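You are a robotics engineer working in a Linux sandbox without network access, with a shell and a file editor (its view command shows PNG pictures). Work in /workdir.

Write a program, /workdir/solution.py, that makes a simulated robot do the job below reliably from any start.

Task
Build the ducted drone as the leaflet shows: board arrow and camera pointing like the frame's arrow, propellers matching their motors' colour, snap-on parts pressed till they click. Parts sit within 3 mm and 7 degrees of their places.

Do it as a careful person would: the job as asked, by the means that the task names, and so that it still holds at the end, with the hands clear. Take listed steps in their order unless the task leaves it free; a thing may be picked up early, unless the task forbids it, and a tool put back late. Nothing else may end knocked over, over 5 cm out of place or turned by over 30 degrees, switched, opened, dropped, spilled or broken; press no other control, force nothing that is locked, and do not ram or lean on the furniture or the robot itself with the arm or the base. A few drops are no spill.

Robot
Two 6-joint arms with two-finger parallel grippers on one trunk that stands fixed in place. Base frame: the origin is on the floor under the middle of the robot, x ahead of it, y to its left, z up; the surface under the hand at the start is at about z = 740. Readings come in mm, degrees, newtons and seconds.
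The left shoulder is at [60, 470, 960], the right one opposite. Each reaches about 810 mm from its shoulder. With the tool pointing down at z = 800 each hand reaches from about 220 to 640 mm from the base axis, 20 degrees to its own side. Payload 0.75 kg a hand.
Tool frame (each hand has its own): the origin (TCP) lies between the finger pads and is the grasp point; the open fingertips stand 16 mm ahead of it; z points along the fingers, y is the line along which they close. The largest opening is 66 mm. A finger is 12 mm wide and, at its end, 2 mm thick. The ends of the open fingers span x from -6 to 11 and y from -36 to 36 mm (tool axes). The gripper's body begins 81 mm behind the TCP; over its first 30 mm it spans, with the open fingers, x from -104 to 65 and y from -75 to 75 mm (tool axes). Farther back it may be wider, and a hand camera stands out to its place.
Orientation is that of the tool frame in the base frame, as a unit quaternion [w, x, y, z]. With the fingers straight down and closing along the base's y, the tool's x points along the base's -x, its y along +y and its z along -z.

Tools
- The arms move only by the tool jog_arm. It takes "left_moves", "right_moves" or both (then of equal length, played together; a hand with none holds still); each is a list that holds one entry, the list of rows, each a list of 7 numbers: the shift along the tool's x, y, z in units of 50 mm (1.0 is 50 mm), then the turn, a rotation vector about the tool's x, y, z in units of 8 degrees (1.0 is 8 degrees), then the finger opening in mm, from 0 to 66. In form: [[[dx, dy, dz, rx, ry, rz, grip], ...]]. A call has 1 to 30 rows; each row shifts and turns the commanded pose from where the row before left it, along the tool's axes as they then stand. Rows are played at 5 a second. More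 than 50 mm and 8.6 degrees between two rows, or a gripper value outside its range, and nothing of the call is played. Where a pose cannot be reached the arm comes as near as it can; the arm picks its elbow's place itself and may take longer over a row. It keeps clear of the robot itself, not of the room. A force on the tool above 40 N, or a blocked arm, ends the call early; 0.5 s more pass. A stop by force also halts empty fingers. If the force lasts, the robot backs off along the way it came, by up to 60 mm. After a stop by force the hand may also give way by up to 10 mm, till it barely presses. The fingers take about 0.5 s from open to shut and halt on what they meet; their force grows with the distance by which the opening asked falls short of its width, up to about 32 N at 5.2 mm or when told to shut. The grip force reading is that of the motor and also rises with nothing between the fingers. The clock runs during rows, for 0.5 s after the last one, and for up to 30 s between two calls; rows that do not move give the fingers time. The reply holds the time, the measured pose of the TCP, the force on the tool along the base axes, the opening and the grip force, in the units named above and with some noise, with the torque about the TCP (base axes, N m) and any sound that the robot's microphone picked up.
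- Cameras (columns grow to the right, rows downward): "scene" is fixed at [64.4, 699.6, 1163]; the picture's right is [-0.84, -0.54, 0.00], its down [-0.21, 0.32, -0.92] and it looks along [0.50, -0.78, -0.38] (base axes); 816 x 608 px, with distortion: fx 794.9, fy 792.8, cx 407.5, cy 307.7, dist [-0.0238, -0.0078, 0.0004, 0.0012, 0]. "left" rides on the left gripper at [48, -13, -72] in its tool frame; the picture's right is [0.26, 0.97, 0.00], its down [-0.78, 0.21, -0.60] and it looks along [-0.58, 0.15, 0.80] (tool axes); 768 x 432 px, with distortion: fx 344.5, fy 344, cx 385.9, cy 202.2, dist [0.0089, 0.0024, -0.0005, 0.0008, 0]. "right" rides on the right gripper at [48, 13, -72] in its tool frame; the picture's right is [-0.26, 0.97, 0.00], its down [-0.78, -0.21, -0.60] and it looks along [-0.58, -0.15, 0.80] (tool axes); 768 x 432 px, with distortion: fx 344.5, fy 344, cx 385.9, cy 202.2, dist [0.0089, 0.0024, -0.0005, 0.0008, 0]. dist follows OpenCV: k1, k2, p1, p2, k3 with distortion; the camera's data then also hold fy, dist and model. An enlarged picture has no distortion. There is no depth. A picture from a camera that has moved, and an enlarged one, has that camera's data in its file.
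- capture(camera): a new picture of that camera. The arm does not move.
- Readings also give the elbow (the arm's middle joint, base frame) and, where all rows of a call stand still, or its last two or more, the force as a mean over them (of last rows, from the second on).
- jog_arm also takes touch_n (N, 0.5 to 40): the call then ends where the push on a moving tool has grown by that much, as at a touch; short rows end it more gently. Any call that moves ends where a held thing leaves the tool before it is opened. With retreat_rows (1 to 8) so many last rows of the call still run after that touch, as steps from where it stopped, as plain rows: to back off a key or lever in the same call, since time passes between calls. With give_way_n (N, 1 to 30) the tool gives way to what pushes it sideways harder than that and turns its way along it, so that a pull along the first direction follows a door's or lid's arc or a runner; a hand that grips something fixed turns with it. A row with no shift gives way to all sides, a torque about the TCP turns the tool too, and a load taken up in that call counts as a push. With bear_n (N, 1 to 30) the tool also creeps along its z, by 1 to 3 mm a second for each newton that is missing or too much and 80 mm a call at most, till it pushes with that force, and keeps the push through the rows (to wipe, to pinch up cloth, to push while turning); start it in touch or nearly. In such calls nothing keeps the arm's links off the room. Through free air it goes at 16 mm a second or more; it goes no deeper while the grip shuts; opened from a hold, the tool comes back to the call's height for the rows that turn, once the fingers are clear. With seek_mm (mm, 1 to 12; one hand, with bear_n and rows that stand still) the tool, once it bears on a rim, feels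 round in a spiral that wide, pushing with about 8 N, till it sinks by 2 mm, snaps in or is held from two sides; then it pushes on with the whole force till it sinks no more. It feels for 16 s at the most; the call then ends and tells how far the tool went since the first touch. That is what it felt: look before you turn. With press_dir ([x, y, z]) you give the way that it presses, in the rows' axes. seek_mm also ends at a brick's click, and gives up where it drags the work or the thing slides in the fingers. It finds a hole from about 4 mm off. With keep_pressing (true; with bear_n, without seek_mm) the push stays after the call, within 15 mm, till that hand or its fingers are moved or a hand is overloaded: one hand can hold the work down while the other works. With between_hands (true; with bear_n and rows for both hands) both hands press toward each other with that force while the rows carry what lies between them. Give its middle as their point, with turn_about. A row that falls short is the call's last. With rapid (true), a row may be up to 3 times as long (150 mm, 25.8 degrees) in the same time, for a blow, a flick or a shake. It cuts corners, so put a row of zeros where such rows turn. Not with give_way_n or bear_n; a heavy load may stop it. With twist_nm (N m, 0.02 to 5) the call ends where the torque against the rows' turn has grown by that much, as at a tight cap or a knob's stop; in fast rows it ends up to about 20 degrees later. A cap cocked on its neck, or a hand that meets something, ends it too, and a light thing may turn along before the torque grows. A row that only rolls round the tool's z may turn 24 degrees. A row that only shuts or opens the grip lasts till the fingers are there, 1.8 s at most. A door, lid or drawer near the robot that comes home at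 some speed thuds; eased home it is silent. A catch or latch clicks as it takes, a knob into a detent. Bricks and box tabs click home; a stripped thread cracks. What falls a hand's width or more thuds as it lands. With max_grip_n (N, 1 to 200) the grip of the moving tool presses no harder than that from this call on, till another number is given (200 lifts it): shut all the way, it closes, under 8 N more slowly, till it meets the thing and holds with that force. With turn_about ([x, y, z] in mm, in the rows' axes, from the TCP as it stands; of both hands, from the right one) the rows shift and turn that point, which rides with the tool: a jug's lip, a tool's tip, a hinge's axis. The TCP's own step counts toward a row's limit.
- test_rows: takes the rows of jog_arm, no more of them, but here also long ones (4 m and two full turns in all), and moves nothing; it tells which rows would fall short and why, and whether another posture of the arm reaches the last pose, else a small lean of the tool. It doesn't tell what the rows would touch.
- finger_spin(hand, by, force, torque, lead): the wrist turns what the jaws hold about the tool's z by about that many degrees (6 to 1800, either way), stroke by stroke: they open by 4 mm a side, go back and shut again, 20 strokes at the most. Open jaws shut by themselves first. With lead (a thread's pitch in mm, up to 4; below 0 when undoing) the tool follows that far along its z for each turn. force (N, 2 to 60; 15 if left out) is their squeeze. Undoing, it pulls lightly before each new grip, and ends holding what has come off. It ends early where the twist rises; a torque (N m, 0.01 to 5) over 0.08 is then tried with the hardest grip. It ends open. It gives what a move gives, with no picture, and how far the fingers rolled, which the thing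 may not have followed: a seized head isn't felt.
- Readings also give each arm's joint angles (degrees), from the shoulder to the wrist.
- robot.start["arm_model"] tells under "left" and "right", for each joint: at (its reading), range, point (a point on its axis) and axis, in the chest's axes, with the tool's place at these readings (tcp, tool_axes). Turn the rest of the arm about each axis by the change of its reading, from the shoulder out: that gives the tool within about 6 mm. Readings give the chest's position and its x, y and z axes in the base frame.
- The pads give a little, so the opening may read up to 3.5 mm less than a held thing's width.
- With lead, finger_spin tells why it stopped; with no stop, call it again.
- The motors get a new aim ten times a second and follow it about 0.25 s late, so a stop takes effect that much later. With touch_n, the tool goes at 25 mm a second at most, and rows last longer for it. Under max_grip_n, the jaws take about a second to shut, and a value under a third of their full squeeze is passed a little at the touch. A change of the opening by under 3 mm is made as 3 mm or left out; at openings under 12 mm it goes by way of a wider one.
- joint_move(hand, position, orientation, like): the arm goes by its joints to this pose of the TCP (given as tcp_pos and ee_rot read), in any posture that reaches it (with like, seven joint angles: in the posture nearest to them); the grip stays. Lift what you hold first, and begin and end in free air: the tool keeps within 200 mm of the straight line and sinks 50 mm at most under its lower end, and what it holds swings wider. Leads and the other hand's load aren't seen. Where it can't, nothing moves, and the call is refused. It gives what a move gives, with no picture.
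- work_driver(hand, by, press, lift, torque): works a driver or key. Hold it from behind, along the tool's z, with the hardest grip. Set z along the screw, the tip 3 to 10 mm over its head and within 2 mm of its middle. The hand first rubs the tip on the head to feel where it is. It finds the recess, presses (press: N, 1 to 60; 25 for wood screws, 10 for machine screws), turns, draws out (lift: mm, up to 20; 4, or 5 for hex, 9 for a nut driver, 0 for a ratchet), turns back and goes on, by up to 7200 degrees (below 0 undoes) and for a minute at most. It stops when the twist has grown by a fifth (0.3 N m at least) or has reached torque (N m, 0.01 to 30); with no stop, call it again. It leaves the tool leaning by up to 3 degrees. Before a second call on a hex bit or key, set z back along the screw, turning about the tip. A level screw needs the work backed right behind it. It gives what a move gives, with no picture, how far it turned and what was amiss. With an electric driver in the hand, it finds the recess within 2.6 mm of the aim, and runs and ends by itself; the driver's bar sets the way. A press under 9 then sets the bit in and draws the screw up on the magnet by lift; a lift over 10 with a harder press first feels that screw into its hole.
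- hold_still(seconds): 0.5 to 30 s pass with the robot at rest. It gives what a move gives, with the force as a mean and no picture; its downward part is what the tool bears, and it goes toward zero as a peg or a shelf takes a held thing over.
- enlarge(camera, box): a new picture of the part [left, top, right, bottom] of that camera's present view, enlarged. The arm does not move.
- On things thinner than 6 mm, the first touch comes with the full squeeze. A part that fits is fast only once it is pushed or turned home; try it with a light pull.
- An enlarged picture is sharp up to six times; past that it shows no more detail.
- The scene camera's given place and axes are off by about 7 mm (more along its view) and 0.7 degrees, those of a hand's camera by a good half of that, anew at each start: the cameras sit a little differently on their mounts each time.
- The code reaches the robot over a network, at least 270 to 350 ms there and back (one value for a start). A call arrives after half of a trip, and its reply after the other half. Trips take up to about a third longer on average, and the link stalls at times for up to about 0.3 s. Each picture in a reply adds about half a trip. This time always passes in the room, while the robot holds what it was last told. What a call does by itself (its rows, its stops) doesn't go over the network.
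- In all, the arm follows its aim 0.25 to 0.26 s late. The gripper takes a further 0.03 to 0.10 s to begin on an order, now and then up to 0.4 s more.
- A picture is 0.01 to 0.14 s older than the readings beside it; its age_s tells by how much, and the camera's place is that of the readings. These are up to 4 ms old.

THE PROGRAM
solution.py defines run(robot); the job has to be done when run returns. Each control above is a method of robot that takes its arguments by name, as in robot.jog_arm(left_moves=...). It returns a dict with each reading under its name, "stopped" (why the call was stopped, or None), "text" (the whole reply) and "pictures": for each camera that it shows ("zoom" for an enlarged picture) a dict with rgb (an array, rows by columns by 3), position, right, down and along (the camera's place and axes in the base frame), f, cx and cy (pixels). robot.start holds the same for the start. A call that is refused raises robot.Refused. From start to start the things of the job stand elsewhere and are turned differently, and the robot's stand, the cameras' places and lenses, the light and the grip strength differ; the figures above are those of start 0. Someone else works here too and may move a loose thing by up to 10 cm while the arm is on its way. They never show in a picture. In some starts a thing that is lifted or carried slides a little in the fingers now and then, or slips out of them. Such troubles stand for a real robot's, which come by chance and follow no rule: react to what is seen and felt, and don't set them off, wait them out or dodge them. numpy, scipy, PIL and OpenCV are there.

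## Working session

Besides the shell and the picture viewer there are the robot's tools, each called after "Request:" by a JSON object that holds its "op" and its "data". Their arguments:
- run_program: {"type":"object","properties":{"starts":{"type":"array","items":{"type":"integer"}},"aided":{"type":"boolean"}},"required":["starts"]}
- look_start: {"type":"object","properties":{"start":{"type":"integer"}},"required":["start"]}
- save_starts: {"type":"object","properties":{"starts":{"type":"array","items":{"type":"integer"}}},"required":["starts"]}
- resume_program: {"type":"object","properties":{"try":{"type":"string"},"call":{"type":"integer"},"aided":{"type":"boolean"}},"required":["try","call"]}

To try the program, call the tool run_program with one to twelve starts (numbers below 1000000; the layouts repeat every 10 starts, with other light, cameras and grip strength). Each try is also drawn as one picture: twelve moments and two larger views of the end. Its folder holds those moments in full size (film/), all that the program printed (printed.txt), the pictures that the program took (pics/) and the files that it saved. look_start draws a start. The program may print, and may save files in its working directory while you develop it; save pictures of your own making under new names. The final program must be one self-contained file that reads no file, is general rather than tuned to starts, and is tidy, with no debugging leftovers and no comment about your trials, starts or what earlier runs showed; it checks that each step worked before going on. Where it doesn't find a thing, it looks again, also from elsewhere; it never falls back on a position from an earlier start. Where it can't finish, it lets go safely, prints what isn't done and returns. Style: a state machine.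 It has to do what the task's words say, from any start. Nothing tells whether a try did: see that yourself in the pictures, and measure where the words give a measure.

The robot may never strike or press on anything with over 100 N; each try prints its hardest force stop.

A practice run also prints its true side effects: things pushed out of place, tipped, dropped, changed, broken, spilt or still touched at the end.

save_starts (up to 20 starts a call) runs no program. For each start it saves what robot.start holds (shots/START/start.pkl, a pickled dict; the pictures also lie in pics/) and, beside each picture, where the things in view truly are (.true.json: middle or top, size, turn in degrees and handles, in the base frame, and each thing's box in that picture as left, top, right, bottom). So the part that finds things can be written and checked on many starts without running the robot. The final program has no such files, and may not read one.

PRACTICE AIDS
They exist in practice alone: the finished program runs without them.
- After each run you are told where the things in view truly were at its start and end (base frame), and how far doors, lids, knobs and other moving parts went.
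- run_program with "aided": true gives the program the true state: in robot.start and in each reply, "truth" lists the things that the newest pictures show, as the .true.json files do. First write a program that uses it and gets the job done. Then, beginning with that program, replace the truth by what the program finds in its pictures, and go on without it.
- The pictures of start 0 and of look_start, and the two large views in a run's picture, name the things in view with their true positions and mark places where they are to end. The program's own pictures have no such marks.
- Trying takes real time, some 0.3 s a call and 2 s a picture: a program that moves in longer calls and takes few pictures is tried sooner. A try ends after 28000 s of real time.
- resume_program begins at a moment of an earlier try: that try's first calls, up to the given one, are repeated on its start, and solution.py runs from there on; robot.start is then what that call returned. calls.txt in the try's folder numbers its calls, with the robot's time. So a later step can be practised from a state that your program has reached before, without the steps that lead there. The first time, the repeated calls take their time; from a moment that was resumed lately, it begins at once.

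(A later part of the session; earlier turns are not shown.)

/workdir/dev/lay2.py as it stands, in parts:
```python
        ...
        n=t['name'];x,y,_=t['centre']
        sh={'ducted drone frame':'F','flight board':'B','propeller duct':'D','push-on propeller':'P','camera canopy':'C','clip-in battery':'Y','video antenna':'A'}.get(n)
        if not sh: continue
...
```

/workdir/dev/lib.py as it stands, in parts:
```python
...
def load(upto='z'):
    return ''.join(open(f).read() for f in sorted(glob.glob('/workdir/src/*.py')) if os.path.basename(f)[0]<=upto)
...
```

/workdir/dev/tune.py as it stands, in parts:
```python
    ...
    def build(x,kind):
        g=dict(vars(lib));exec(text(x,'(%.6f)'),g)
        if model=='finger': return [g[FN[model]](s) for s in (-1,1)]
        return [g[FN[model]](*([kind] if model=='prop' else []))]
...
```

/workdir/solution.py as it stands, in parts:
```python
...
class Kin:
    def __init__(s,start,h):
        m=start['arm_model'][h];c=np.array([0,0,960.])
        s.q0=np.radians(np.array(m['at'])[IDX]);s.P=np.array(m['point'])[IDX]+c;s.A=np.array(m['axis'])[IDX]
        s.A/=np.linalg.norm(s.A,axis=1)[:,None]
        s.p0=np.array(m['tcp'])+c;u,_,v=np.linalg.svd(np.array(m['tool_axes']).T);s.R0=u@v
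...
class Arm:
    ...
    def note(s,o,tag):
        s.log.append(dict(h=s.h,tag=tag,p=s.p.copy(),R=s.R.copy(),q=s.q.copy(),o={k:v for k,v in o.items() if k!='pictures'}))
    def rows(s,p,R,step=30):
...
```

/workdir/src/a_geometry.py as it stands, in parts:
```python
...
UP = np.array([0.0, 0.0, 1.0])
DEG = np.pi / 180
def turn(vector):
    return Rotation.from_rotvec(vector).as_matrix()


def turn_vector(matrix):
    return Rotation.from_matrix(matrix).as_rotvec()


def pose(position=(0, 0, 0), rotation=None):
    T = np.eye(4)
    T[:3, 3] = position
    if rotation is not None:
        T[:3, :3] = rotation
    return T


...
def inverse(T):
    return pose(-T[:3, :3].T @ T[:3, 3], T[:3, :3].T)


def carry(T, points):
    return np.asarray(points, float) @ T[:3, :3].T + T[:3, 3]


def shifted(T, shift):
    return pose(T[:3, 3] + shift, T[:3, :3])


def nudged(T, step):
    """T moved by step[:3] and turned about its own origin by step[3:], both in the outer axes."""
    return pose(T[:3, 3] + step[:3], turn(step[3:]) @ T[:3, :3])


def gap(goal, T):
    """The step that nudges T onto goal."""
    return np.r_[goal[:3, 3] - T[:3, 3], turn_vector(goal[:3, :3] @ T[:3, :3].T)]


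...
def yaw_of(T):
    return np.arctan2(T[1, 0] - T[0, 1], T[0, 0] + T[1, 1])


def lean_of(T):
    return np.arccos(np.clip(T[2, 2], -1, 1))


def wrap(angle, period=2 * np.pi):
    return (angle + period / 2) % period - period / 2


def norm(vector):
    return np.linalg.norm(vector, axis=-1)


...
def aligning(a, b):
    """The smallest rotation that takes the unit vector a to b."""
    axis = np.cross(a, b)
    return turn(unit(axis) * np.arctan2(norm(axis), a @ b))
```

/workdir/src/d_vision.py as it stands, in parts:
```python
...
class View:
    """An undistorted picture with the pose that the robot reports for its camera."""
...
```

View /tmp/a.png

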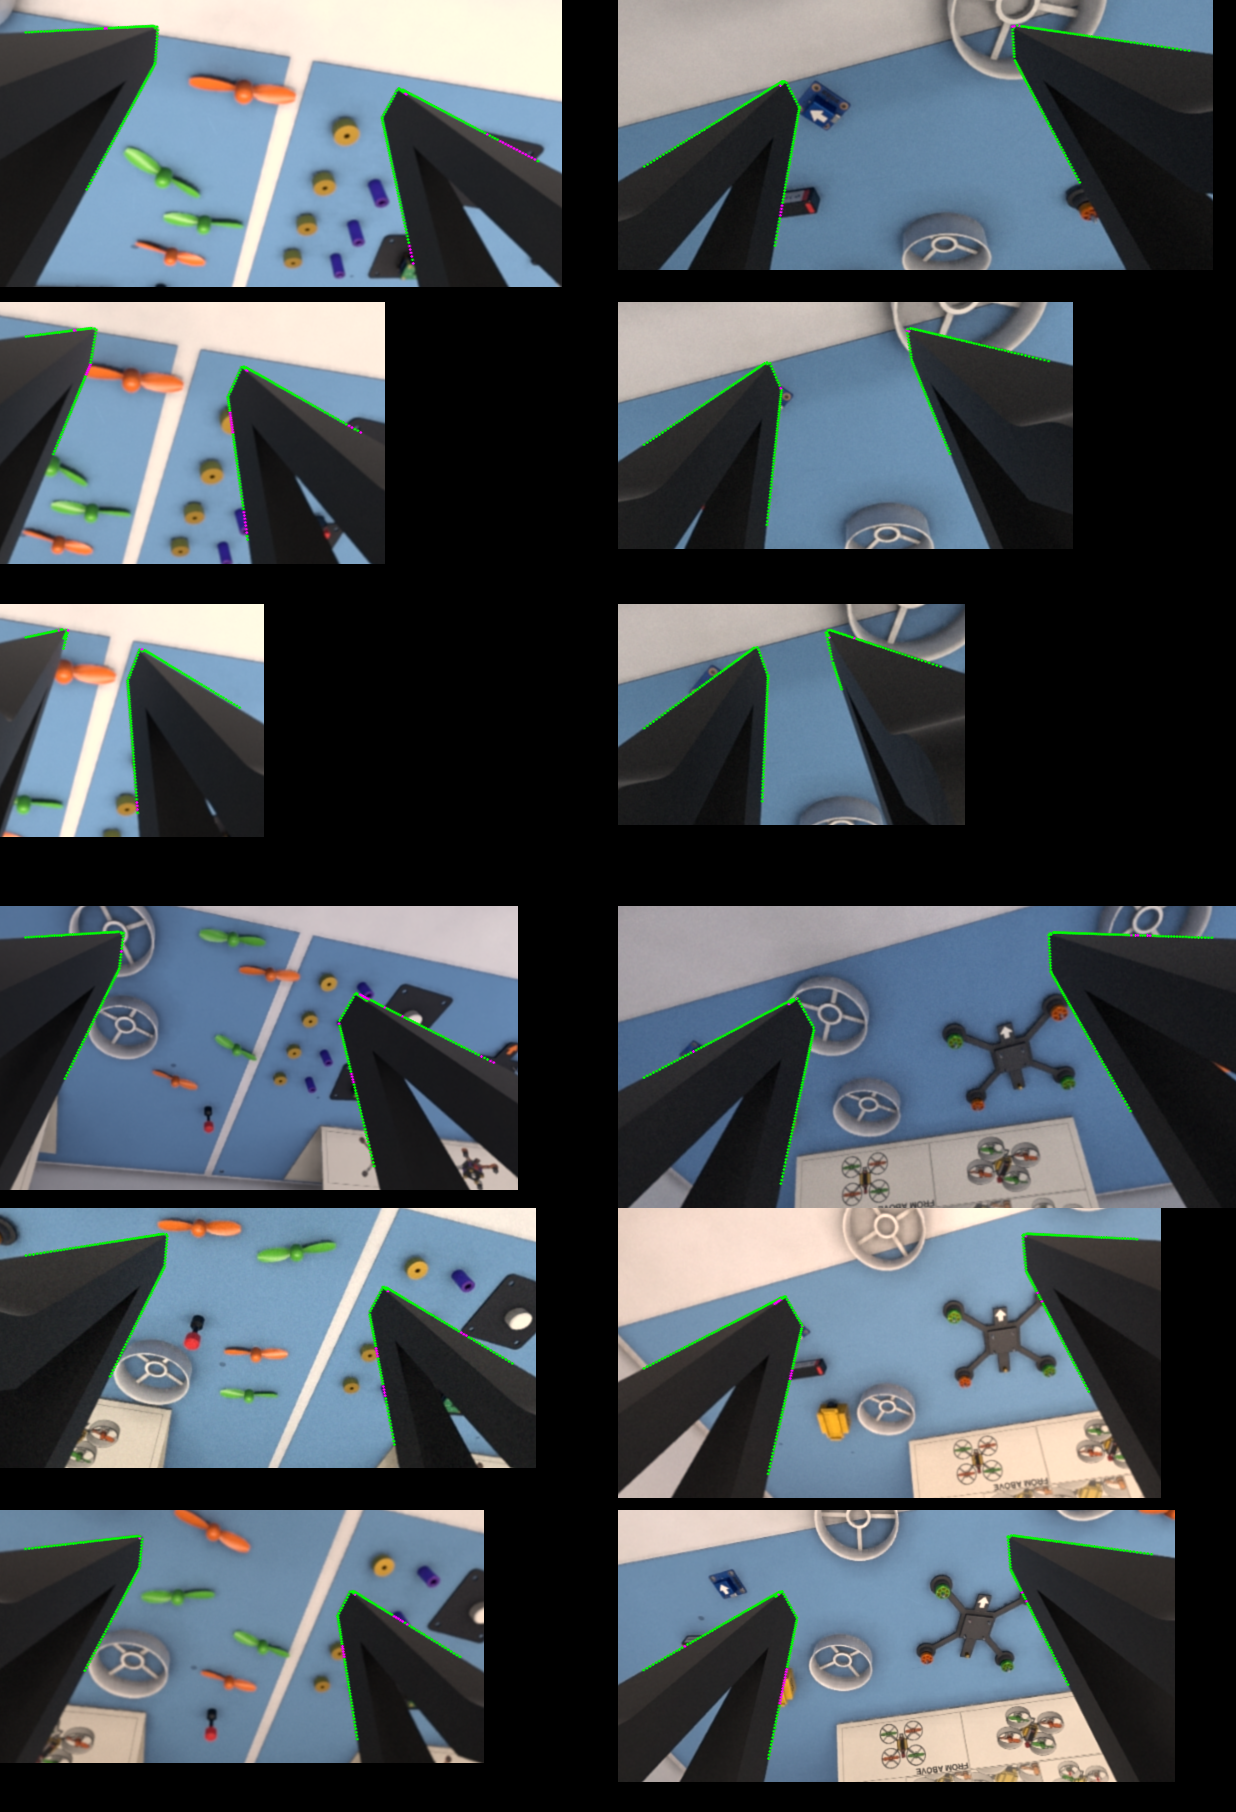

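```bash
cd /workdir && python3 - <<'E'
import pickle
P=pickle.load(open('runs/006_start0/pics.pkl','rb'))
o=P['frame_a']['log']['o'];print(o.keys());print(o['text'])
print(P['frame_a'].keys())
E
cat runs/006_start0/calls.txt | head -20; ls runs/006_start0 runs/006_start0/pics | head -30; grep -n "finger_shape" -A12 src/c_models.py | head -20
```

```text
dict_keys(['stopped', 'text', 't', 'left_tcp_pos', 'left_ee_rot', 'left_force', 'left_mean force', 'left_moment', 'left_grip_width', 'left_grasp_force', 'left_joint angles', 'left_elbow', 'right_tcp_pos', 'right_ee_rot', 'right_force', 'right_mean force', 'right_moment', 'right_grip_width', 'right_grasp_force', 'right_joint angles', 'right_elbow', "right joints allow a turn about the tool's z of", 'chest position', 'chest axes', 'truth'])
t: 68.4
left_tcp_pos: [297.9, 401.6, 895.7]
left_ee_rot: [-0.006, 0.001, 1.0, 0.003]
left_force: [2.6, 0.1, -1.8]
left_mean force: [3.33, -0.43, -1.53]
left_moment: [-0.07, -0.09, 0.05]
left_grip_width: 65.6
left_grasp_force: 0.0
left_joint angles: [16.1, -10.6, 0.0, 135.2, -0.1, 56.2, 16.1]
left_elbow: [63.0, 468.9, 1265.8]
right_tcp_pos: [455.3, -105.3, 839.2]
right_ee_rot: [-0.005, -0.174, 0.985, -0.004]
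right_force: [-8.6, -7.5, 2.0]
right_mean force: [-9.28, -9.62, 2.09]
right_moment: [-0.15, 0.0, 0.02]
right_grip_width: 65.9
right_grasp_force: 0.0
right_joint angles: [42.7, 45.1, 0.0, 62.5, -0.1, 73.3, 22.6]
right_elbow: [247.3, -296.9, 1130.0]
right joints allow a turn about the tool's z of: [150.0, -190.0]
chest position: [-0.1, 0.1, 960.0]
chest axes: [[1.0, 0.0, 0.0], [0.0, 1.0, 0.0], [0.0, 0.0, 1.0]]
dict_keys(['position', 'right', 'down', 'along', 'f', 'cx', 'cy', 'age_s', 'rgb', 'log'])
1 1.8 s joint_move
2 3.3 s joint_move
3 5.4 s jog_arm
4 5.7 s enlarge
5 8.1 s jog_arm
6 8.4 s enlarge
7 10.7 s jog_arm
8 11.0 s enlarge
9 13.4 s jog_arm
10 13.7 s enlarge
11 16.3 s jog_arm
12 18.3 s jog_arm
13 18.6 s enlarge
14 21.0 s jog_arm
15 21.3 s enlarge
16 23.6 s jog_arm
17 23.9 s enlarge
18 26.3 s jog_arm
19 26.6 s enlarge
20 29.1 s jog_arm
runs/006_start0:
calls.txt
film
film.png
pics
pics.pkl
printed.txt
solution.py

runs/006_start0/pics:
000_left.json
000_left.png
000_right.json
000_right.png
000_scene.json
000_scene.png
005_zoom.json
005_zoom.png
007_zoom.json
007_zoom.png
010_zoom.json
010_zoom.png
012_zoom.json
012_zoom.png
016_zoom.json
016_zoom.png
018_zoom.json
018_zoom.png
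021_zoom.json
021_zoom.png
123:def finger_shape(side):
124-    """The tapered end of one finger in the tool's axes, with its pad at y = 0."""
125-    s = Shape()
126-    # z, then the two edges along x, the pad side and the back
127-    sections = [(-30, -17.78, 17.71, 4.44, 21.85), (16, -1.42, 8.72, -0.01, 1.23)]
128-    rings = [[(x0, side * pad, z), (x1, side * pad, z), (x1, side * back, z), (x0, side * back, z)][::side]
129-             for z, x0, x1, pad, back in sections]
130-    s.loft(np.array(rings), "black", (False, True))
131-    return s.done()
132-
133-
134-def knuckle_shape(side):
135-    """The rest of that finger. It is drawn a little too large, since it only serves to hide things."""
```

```bash
cd /workdir && python3 - <<'E'
s=open('src/a_geometry.py').read()
s=s.replace("    return Rotation.from_rotvec(vector).as_matrix()","    return cv2.Rodrigues(np.asarray(vector, float))[0]")
open('src/a_geometry.py','w').write(s)
E
cat > src/f_arm.py <<'E'
# ---------------------------------------------------------------- the arms

DOWN = np.diag([-1.0, 1.0, -1.0])
OPEN = 66.0
JOINTS = [0, 1, 3, 4, 5, 6]  # the entries of a reading that belong to real joints
SIDEWAYS = np.array([0.0, 1.0, 0.0])


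def reported_pose(reply, side):
    w, x, y, z = reply[side + "_ee_rot"]
    return pose(reply[side + "_tcp_pos"], Rotation.from_quat([x, y, z, w]).as_matrix())


class Arm:
    """One arm in terms of its own readings: kinematics, the commanded pose and plain moves."""

    def __init__(self, robot, side):
        self.robot, self.side = robot, side
        start, model = robot.start, robot.start["arm_model"][side]
        chest = pose(start["chest position"], np.transpose(start["chest axes"]))
        shoulder, elbow, wrist = carry(chest, np.array(model["point"])[[1, 3, 5]])
        self.shoulder = shoulder
        self.upper, self.fore = norm(elbow - shoulder), norm(wrist - elbow)
        self.palm = norm(carry(chest, model["tcp"]) - wrist)
        self.crook = np.arctan2(norm((elbow - shoulder)[:2]), (elbow - shoulder)[2]) - model["at"][1] * DEG
        self.limits = np.array(model["range"])[JOINTS] * DEG
        self.hear(start)
        self.command, self.opening = self.read, OPEN

    def hear(self, reply):
        self.reply = reply
        self.read = reported_pose(reply, self.side)
        self.joints = np.array(reply[self.side + "_joint angles"])[JOINTS] * DEG
        self.width = reply[self.side + "_grip_width"]

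    def solve(self, T):
        """The joint angles for a pose, elbow up; None where it is too far away."""
        span = T[:3, 3] - self.palm * T[:3, 2] - self.shoulder
        out, length = norm(span[:2]), norm(span)
        if not 200 < length < self.upper + self.fore - 12:
            return None
        slope = np.arctan2(out, span[2])
        upper = slope - np.arccos((self.upper ** 2 + length ** 2 - self.fore ** 2) / (2 * self.upper * length))
        fore = slope + np.arccos((self.fore ** 2 + length ** 2 - self.upper ** 2) / (2 * self.fore * length))
        waist = np.arctan2(span[1], span[0])
        R = (turn(UP * waist) @ turn(SIDEWAYS * fore)).T @ T[:3, :3]
        return np.array([waist, upper - self.crook, fore - upper + self.crook,
                         np.arctan2(R[1, 2], R[0, 2]), lean_of(R), np.arctan2(R[2, 1], -R[2, 0])])

    def reaches(self, T, margin=0.0):
        """Whether a pose lies inside the joints' ranges, well away from a straight wrist."""
        q = self.solve(T)
        if q is None or abs(q[3]) > 75 * DEG or q[4] < 14 * DEG:
            return False
        spare = np.array([5, 1, 5, 5, 5, 6]) * DEG * (1 + margin)
        return bool((q > self.limits[:, 0] + spare).all() and (q < self.limits[:, 1] - spare).all())

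    def jacobian(self):
        """The steps of the tool for small turns of the six joints."""
        q, columns = self.joints, []
        R, point = np.eye(3), self.shoulder
        for axis, angle, link in ((UP, q[0], 0), (SIDEWAYS, q[1] + self.crook, self.upper),
                                  (SIDEWAYS, q[2] - self.crook, self.fore), (UP, q[3], 0),
                                  (SIDEWAYS, q[4], 0), (UP, q[5], 0)):
            columns.append(np.r_[np.cross(R @ axis, self.read[:3, 3] - point), R @ axis])
            R = R @ turn(axis * angle)
            point = point + link * R[:, 2]
        return np.transpose(columns)

    def bearing(self, point):
        return np.arctan2(*(point[:2] - self.shoulder[:2])[::-1])

    def distance(self, point):
        return norm(point[:2] - self.shoulder[:2])

    def posed(self, point, roll=0.0, lean=(0, 0, 0)):
        """The tool at a point, pointing down but for a lean. At roll 0 its camera is on the shoulder's side."""
        return pose(point, turn(lean) @ turn(UP * (self.bearing(np.asarray(point)) - roll)) @ DOWN)

    def route(self, start, end, stride):
        """Poses from start to end, rolling the way round that the wrist allows."""
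        ends = []
        for T in (start, end):
            lean = aligning(-UP, T[:3, 2])
            roll = wrap(self.bearing(T[:3, 3]) - yaw_of(lean.T @ T[:3, :3] @ DOWN))
            ends.append(np.r_[T[:3, 3], roll, turn_vector(lean)])
        change = ends[1] - ends[0]
        swing = abs(change[3]) + norm(change[4:]) + abs(self.bearing(end[:3, 3]) - self.bearing(start[:3, 3]))
        count = int(max(norm(change[:3]) / stride, swing / (7.5 * DEG))) + 1
        steps = ends[0] + np.outer(np.arange(1, count + 1) / count, change)
        return [self.posed(s[:3], s[3], s[4:]) for s in steps]

    def play(self, poses, rest=0, **options):
        """Send the command through these poses. Gives the reason if the call was stopped."""
        poses = list(poses) + [poses[-1] if len(poses) else self.command] * rest
        for first in range(0, len(poses), 30):
            rows = []
            for T in poses[first:first + 30]:
                step = inverse(self.command) @ T
                rows.append([*map(float, step[:3, 3] / 50), *map(float, turn_vector(step[:3, :3]) / (8 * DEG)),
                             float(self.opening)])
                self.command = T
            self.hear(self.robot.jog_arm(**{self.side + "_moves": [rows]}, **options))
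            if self.reply["stopped"] or "out of reach" in self.reply["text"]:
                self.command = shifted(self.read, 4 * UP)
                return self.reply["stopped"] or "out of reach"
        return None

    def step(self, step, stride=30, rest=0, **options):
        """Nudge the commanded pose."""
        return self.play(self.route(self.command, nudged(self.command, step), stride), rest, **options)

    def grip(self, opening, **options):
        self.opening = float(np.clip(opening, 0, OPEN))
        self.play([], 2, **options)
E
cat > dev/build.py <<'E'
# build.py [dev-script ...]: writes solution.py from src (and appends dev scripts)
import sys,glob,os
up=os.environ.get('UPTO','z')
s='\n\n'.join(open(f).read().strip('\n')+'\n' for f in sorted(glob.glob('/workdir/src/*.py')) if os.path.basename(f)[0]<=up)
for f in sys.argv[1:]: s+='\n\n'+open(f).read()
compile(s,'solution.py','exec')
open('/workdir/solution.py','w').write(s);print(len(s.splitlines()),'lines')
E
cat > dev/x_cal.py <<'E'
import pickle
def run(robot):
    rng=np.random.default_rng(1);out=[]
    tr=robot.start['truth'];F=[t for t in tr if 'drone frame' in t['name']][0];P=np.array(F['centre'])-[0,0,8]
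    A={h:Arm(robot,h) for h in ('left','right')}
    def shot(a,box,tag):
        o=robot.enlarge(camera=a.side,box=box);c=o['pictures']['zoom']
        if not out: print(o.keys(),o['text'])
        if a.side+'_tcp_pos' in o: a.hear(o)
        out.append(dict(pic=c,h=a.side,tag=tag,read=a.read,cmd=a.command,q=a.joints,J=a.jacobian(),w=a.width,F=F))
    for h,a in A.items():
        a.play(a.route(a.command,a.posed(np.array([330,np.sign(a.shoulder[1])*330,900.])),40),2)
        for g in (30,66):
            a.grip(g);shot(a,[0,0,768,432],'f')
    for h,n in (('right',34),('left',16)):
        a=A[h];M=inverse(reported_pose(robot.start,h))@View(robot.start['pictures'][h]).read
        G=[]
        while len(G)<n:
            p=np.array([rng.uniform(300,600),rng.uniform(-400,300),rng.uniform(815,900)])
            T=a.posed(p,rng.uniform(-160,160)*DEG,np.r_[rng.normal(0,14,2)*DEG,0])
            if not a.reaches(T,1) or not a.reaches(shifted(T,UP*30),1): continue
            if carry(T,[[-104,0,-100],[0,75,-90],[0,-75,-90]])[:,0].max()>660: continue
            c=carry(inverse(T@M),P);u=c[:2]/c[2]*345+[386,203]
            if not(130<c[2]<260 and 330<u[0]<440 and 70<u[1]<240): continue
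            G.append((T,u,c[2]))
        for T,u,z in G:
            if a.play(a.route(a.command,T,35),4): print(a.reply['text'])
            hh=min(345*105/z,216);ww=hh*768/432;x=np.clip(u[0],ww,768-ww);y=np.clip(u[1],hh,432-hh)
            shot(a,[int(x-ww),int(y-hh),int(x+ww),int(y+hh)],'F')
        a.play(a.route(a.command,a.posed(np.array([330,np.sign(a.shoulder[1])*330,900.])),40),2)
    pickle.dump(out,open('cal.pkl','wb'))
E
python3 dev/build.py dev/x_cal.py
cat > /tmp/t.py <<'E'
import sys;sys.path.insert(0,'dev')
from lib import *
class R: start=pickle.load(open('shots/3/start.pkl','rb'))
for h in('left','right'):
    a=Arm(R,h);print(a.shoulder,a.upper,a.fore,a.palm,a.crook/DEG,a.solve(a.read)/DEG,a.joints/DEG,a.reaches(a.read));print(a.jacobian())
    print(gap(a.route(a.read,a.read,30)[0],a.read))
E
python3 /tmp/t.py
```

```text
639 lines
[ 60.1 470.  960. ] 305.86879540090376 300.0372310230849 199.7228830154421 11.228639808616308 [-43.17  17.69  81.96  -0.14  81.16 -42.92] [43.2 17.7 81.9  0.2 81.2 42.9] True
[[ 302.     12.9  -182.24 -236.   -143.76 -604.32]
 [ 321.2    12.12 -171.14  144.11 -136.81   -0.2 ]
 [  -0.    -27.41  120.54 -433.86  416.12    7.58]
 [   0.     -0.68   -0.68    0.72   -0.68   -0.01]
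 [   0.      0.73    0.73    0.67    0.73   -0.01]
 [   1.      0.      0.     -0.17    0.     -1.  ]]
[ 0.  0.  0.  0. -0.  0.]
[  60.1 -470.   960. ] 305.8514672189754 300.0412471644524 199.72315839681693 11.217653212510475 [52.16 17.5  68.64  0.1  94.66 51.71] [52.2 17.6 68.5  0.1 94.8 51.8] True
[[-350.5    54.36 -109.88 -157.24 -122.36   -0.26]
 [ 271.8    70.09 -141.65  121.96 -157.8    -0.17]
 [   0.   -443.54 -296.11    0.06    3.24    0.  ]
 [   0.     -0.79   -0.79    0.61   -0.79   -0.01]
 [   0.      0.61    0.61    0.79    0.61   -0.01]
 [   1.      0.      0.      0.07    0.     -1.  ]]
[ 0.  0.  0. -0. -0. -0.]
```

```bash
cd /workdir && python3 - <<'E'
s=open('src/f_arm.py').read()
s=s.replace('''        self.joints = np.array(reply[self.side + "_joint angles"])[JOINTS] * DEG
''','''        self.joints = self.solve(self.read)
''')
s=s.replace('''        """The joint angles for a pose, elbow up; None where it is too far away."""''','''        """The joint angles for a pose, elbow up. Out of reach, the arm is straight."""''')
s=s.replace('''        out, length = norm(span[:2]), norm(span)
        if not 200 < length < self.upper + self.fore - 12:
            return None
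        slope = np.arctan2(out, span[2])
''','''        length = np.clip(norm(span), 50, self.upper + self.fore - 0.1)
        slope = np.arctan2(norm(span[:2]), span[2])
''')
s=s.replace('''        """Whether a pose lies inside the joints' ranges, well away from a straight wrist."""
        q = self.solve(T)
        if q is None or abs(q[3]) > 75 * DEG or q[4] < 14 * DEG:
            return False
        spare = np.array([5, 1, 5, 5, 5, 6]) * DEG * (1 + margin)
        return bool((q > self.limits[:, 0] + spare).all() and (q < self.limits[:, 1] - spare).all())
''','''        """Whether a pose is comfortable, with a margin that is counted in shares of the usual slack."""
        q, slack = self.solve(T), np.array([3, 2, 6, 5, 3, 6]) * DEG * margin
        return bool((q > self.limits[:, 0] + slack).all() and (q < self.limits[:, 1] - slack).all())
''')
s=s.replace('''        self.limits = np.array(model["range"])[JOINTS] * DEG
''','''        self.limits = np.clip(np.array(model["range"])[JOINTS], COMFORT[:, :1], COMFORT[:, 1:]) * DEG
''')
s=s.replace('''SIDEWAYS =''','''COMFORT = np.array([(-100, 100), (-30, 69.5), (22, 150), (-80, 80), (12, 120), (-172, 172)])  # degrees
SIDEWAYS =''')
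open('src/f_arm.py','w').write(s)
E
python3 /tmp/t.py | head -3; python3 dev/build.py dev/x_cal.py
```

```text
[ 60.1 470.  960. ] 305.86879540090376 300.0372310230849 199.7228830154421 11.228639808616308 [-43.17  17.69  81.96  -0.14  81.16 -42.92] [-43.17  17.69  81.96  -0.14  81.16 -42.92] True
[[ 302.     12.91 -182.33  134.97 -145.69    0.  ]
 [ 321.2   -12.11  171.07  143.98  136.59    0.  ]
635 lines
```

Request:
{"op": "run_program", "data": {"starts": [1,2,5,8], "aided": true}}

```text
start 1: the program ran to its end; ended at 264 s after 114 calls; force stops 0; side effects: none; picture: runs/007_start1/film.png
truly, at the start (base frame, mm): ducted drone frame middle [569.0, -67.0, 756.0], turned -87.0 degrees; flight board middle [467.0, -438.0, 746.0], turned -65.0 degrees; propeller duct middle [441.0, 78.0, 753.0], turned -105.0 degrees; propeller duct middle [453.0, -256.0, 753.0], turned -80.0 degrees; propeller duct middle [599.0, -266.0, 753.0], turned -89.0 degrees; propeller duct middle [566.0, 97.0, 753.0], turned -68.0 degrees; push-on propeller middle [455.0, 263.0, 748.0], turned -86.0 degrees; push-on propeller middle [580.0, 255.0, 748.0], turned -115.0 degrees; push-on propeller middle [660.0, 179.0, 748.0], turned -108.0 degrees; push-on propeller middle [421.0, 207.0, 748.0], turned -87.0 degrees; camera canopy middle [583.0, -395.0, 754.0], turned -110.0 degrees; clip-in battery middle [502.0, -362.0, 749.0], turned 16.0 degrees; video antenna middle [722.0, 244.0, 762.0], turned -120.0 degrees; thumb nut middle [450.0, 337.0, 746.0], turned -90.0 degrees; spacer middle [450.0, 387.0, 752.0], turned -90.0 degrees; thumb nut middle [508.0, 337.0, 746.0], turned -90.0 degrees
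truly, at the end (base frame, mm): ducted drone frame middle [569.0, -67.0, 756.0], turned -87.0 degrees; flight board middle [467.0, -438.0, 746.0], turned -65.0 degrees; propeller duct middle [441.0, 78.0, 753.0], turned -105.0 degrees; propeller duct middle [453.0, -256.0, 753.0], turned -80.0 degrees; propeller duct middle [599.0, -266.0, 753.0], turned -89.0 degrees; propeller duct middle [566.0, 97.0, 753.0], turned -68.0 degrees; push-on propeller middle [455.0, 263.0, 748.0], turned -86.0 degrees; push-on propeller middle [580.0, 255.0, 748.0], turned -115.0 degrees; push-on propeller middle [660.0, 179.0, 748.0], turned -108.0 degrees; push-on propeller middle [421.0, 207.0, 748.0], turned -87.0 degrees; camera canopy middle [583.0, -395.0, 754.0], turned -110.0 degrees; clip-in battery middle [502.0, -362.0, 749.0], turned 16.0 degrees; video antenna middle [722.0, 244.0, 762.0], turned -120.0 degrees; thumb nut middle [450.0, 337.0, 746.0], turned -90.0 degrees; spacer middle [450.0, 387.0, 752.0], turned -90.0 degrees; thumb nut middle [508.0, 337.0, 746.0], turned -90.0 degrees
dict_keys(['stopped', 'text', '1.01 times; it has an f, cx and cy of its own', 'truth', 'pictures']) 1.01 times; it has an f, cx and cy of its own

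start 2: the program ran to its end; ended at 264 s after 118 calls; force stops 0; side effects: none; picture: runs/007_start2/film.png
truly, at the start (base frame, mm): ducted drone frame middle [555.0, -118.0, 756.0], turned -95.0 degrees; flight board middle [468.0, -388.0, 746.0], turned -72.0 degrees; propeller duct middle [367.0, 0.0, 753.0], turned -73.0 degrees; propeller duct middle [372.0, -217.0, 753.0], turned -120.0 degrees; propeller duct middle [634.0, -310.0, 753.0], turned -91.0 degrees; propeller duct middle [654.0, 93.0, 753.0], turned -80.0 degrees; push-on propeller middle [460.0, 124.0, 748.0], turned -79.0 degrees; push-on propeller middle [676.0, 214.0, 748.0], turned -81.0 degrees; push-on propeller middle [601.0, 208.0, 748.0], turned -79.0 degrees; push-on propeller middle [462.0, 218.0, 748.0], turned -67.0 degrees; camera canopy middle [631.0, -398.0, 754.0], turned -104.0 degrees; clip-in battery middle [530.0, -399.0, 749.0], turned -4.0 degrees; video antenna middle [570.0, 135.0, 762.0], turned -122.0 degrees; thumb nut middle [450.0, 337.0, 746.0], turned -90.0 degrees; thumb nut middle [508.0, 337.0, 746.0], turned -90.0 degrees; spacer middle [450.0, 387.0, 752.0], turned -90.0 degrees
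truly, at the end (base frame, mm): ducted drone frame middle [555.0, -118.0, 756.0], turned -95.0 degrees; flight board middle [468.0, -388.0, 746.0], turned -72.0 degrees; propeller duct middle [367.0, 0.0, 753.0], turned -73.0 degrees; propeller duct middle [372.0, -217.0, 753.0], turned -120.0 degrees; propeller duct middle [634.0, -310.0, 753.0], turned -91.0 degrees; propeller duct middle [654.0, 93.0, 753.0], turned -80.0 degrees; push-on propeller middle [460.0, 124.0, 748.0], turned -79.0 degrees; push-on propeller middle [676.0, 214.0, 748.0], turned -81.0 degrees; push-on propeller middle [601.0, 208.0, 748.0], turned -79.0 degrees; push-on propeller middle [462.0, 218.0, 748.0], turned -67.0 degrees; camera canopy middle [631.0, -398.0, 754.0], turned -104.0 degrees; clip-in battery middle [530.0, -399.0, 749.0], turned -4.0 degrees; video antenna middle [570.0, 135.0, 762.0], turned -122.0 degrees; thumb nut middle [450.0, 337.0, 746.0], turned -90.0 degrees; spacer middle [450.0, 387.0, 752.0], turned -90.0 degrees; thumb nut middle [508.0, 337.0, 746.0], turned -90.0 degrees
dict_keys(['stopped', 'text', '1.01 times; it has an f, cx and cy of its own', 'truth', 'pictures']) 1.01 times; it has an f, cx and cy of its own

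start 5: the program ran to its end; ended at 301 s after 120 calls; force stops 0; side effects: none; picture: runs/007_start5/film.png
truly, at the start (base frame, mm): ducted drone frame middle [561.0, -122.0, 756.0], turned -91.0 degrees; flight board middle [324.0, -356.0, 746.0], turned -79.0 degrees; propeller duct middle [398.0, 54.0, 753.0], turned -67.0 degrees; propeller duct middle [402.0, -255.0, 753.0], turned -68.0 degrees; propeller duct middle [578.0, -258.0, 753.0], turned -92.0 degrees; propeller duct middle [520.0, 81.0, 753.0], turned -76.0 degrees; push-on propeller middle [322.0, 196.0, 748.0], turned -50.0 degrees; push-on propeller middle [607.0, 242.0, 748.0], turned -98.0 degrees; push-on propeller middle [612.0, 90.0, 748.0], turned -101.0 degrees; push-on propeller middle [479.0, 225.0, 748.0], turned -109.0 degrees; camera canopy middle [610.0, -416.0, 754.0], turned -89.0 degrees; clip-in battery middle [547.0, -366.0, 749.0], turned 6.0 degrees; video antenna middle [662.0, 257.0, 762.0], turned -63.0 degrees; thumb nut middle [450.0, 337.0, 746.0], turned -90.0 degrees; thumb nut middle [508.0, 337.0, 746.0], turned -90.0 degrees; spacer middle [450.0, 387.0, 752.0], turned -90.0 degrees
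truly, at the end (base frame, mm): ducted drone frame middle [561.0, -122.0, 756.0], turned -91.0 degrees; flight board middle [324.0, -356.0, 746.0], turned -79.0 degrees; propeller duct middle [398.0, 54.0, 753.0], turned -67.0 degrees; propeller duct middle [402.0, -255.0, 753.0], turned -68.0 degrees; propeller duct middle [578.0, -258.0, 753.0], turned -92.0 degrees; propeller duct middle [520.0, 81.0, 753.0], turned -76.0 degrees; push-on propeller middle [322.0, 196.0, 748.0], turned -50.0 degrees; push-on propeller middle [607.0, 242.0, 748.0], turned -98.0 degrees; push-on propeller middle [612.0, 90.0, 748.0], turned -101.0 degrees; push-on propeller middle [479.0, 225.0, 748.0], turned -109.0 degrees; camera canopy middle [610.0, -416.0, 754.0], turned -89.0 degrees; clip-in battery middle [547.0, -366.0, 749.0], turned 6.0 degrees; video antenna middle [662.0, 257.0, 762.0], turned -63.0 degrees; thumb nut middle [450.0, 337.0, 746.0], turned -90.0 degrees; spacer middle [450.0, 387.0, 752.0], turned -90.0 degrees; thumb nut middle [508.0, 337.0, 746.0], turned -90.0 degrees
dict_keys(['stopped', 'text', '1.01 times; it has an f, cx and cy of its own', 'truth', 'pictures']) 1.01 times; it has an f, cx and cy of its own

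start 8: the program ran to its end; ended at 260 s after 117 calls; force stops 0; side effects: none; picture: runs/007_start8/film.png
truly, at the start (base frame, mm): ducted drone frame middle [539.0, -114.0, 756.0], turned -54.0 degrees; flight board middle [550.0, -440.0, 746.0], turned -94.0 degrees; propeller duct middle [501.0, 55.0, 753.0], turned -80.0 degrees; propeller duct middle [469.0, -291.0, 753.0], turned -85.0 degrees; propeller duct middle [629.0, -292.0, 753.0], turned -104.0 degrees; propeller duct middle [637.0, 71.0, 753.0], turned -101.0 degrees; push-on propeller middle [395.0, 112.0, 748.0], turned -84.0 degrees; push-on propeller middle [443.0, 215.0, 748.0], turned -103.0 degrees; push-on propeller middle [672.0, 192.0, 748.0], turned -103.0 degrees; push-on propeller middle [527.0, 164.0, 748.0], turned -99.0 degrees; camera canopy middle [685.0, -413.0, 754.0], turned -99.0 degrees; clip-in battery middle [546.0, -369.0, 749.0], turned 1.0 degrees; video antenna middle [601.0, 145.0, 762.0], turned -78.0 degrees; thumb nut middle [450.0, 337.0, 746.0], turned -90.0 degrees; thumb nut middle [508.0, 337.0, 746.0], turned -90.0 degrees; spacer middle [450.0, 387.0, 752.0], turned -90.0 degrees
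truly, at the end (base frame, mm): ducted drone frame middle [539.0, -114.0, 756.0], turned -54.0 degrees; flight board middle [550.0, -440.0, 746.0], turned -94.0 degrees; propeller duct middle [501.0, 55.0, 753.0], turned -80.0 degrees; propeller duct middle [469.0, -291.0, 753.0], turned -85.0 degrees; propeller duct middle [629.0, -292.0, 753.0], turned -104.0 degrees; propeller duct middle [637.0, 71.0, 753.0], turned -101.0 degrees; push-on propeller middle [395.0, 112.0, 748.0], turned -84.0 degrees; push-on propeller middle [443.0, 215.0, 748.0], turned -103.0 degrees; push-on propeller middle [672.0, 192.0, 748.0], turned -103.0 degrees; push-on propeller middle [527.0, 164.0, 748.0], turned -99.0 degrees; camera canopy middle [685.0, -413.0, 754.0], turned -99.0 degrees; clip-in battery middle [546.0, -369.0, 749.0], turned 1.0 degrees; video antenna middle [601.0, 145.0, 762.0], turned -78.0 degrees; thumb nut middle [450.0, 337.0, 746.0], turned -90.0 degrees; spacer middle [450.0, 387.0, 752.0], turned -90.0 degrees; thumb nut middle [508.0, 337.0, 746.0], turned -90.0 degrees
dict_keys(['stopped', 'text', '1.01 times; it has an f, cx and cy of its own', 'truth', 'pictures']) 1.01 times; it has an f, cx and cy of its own
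```

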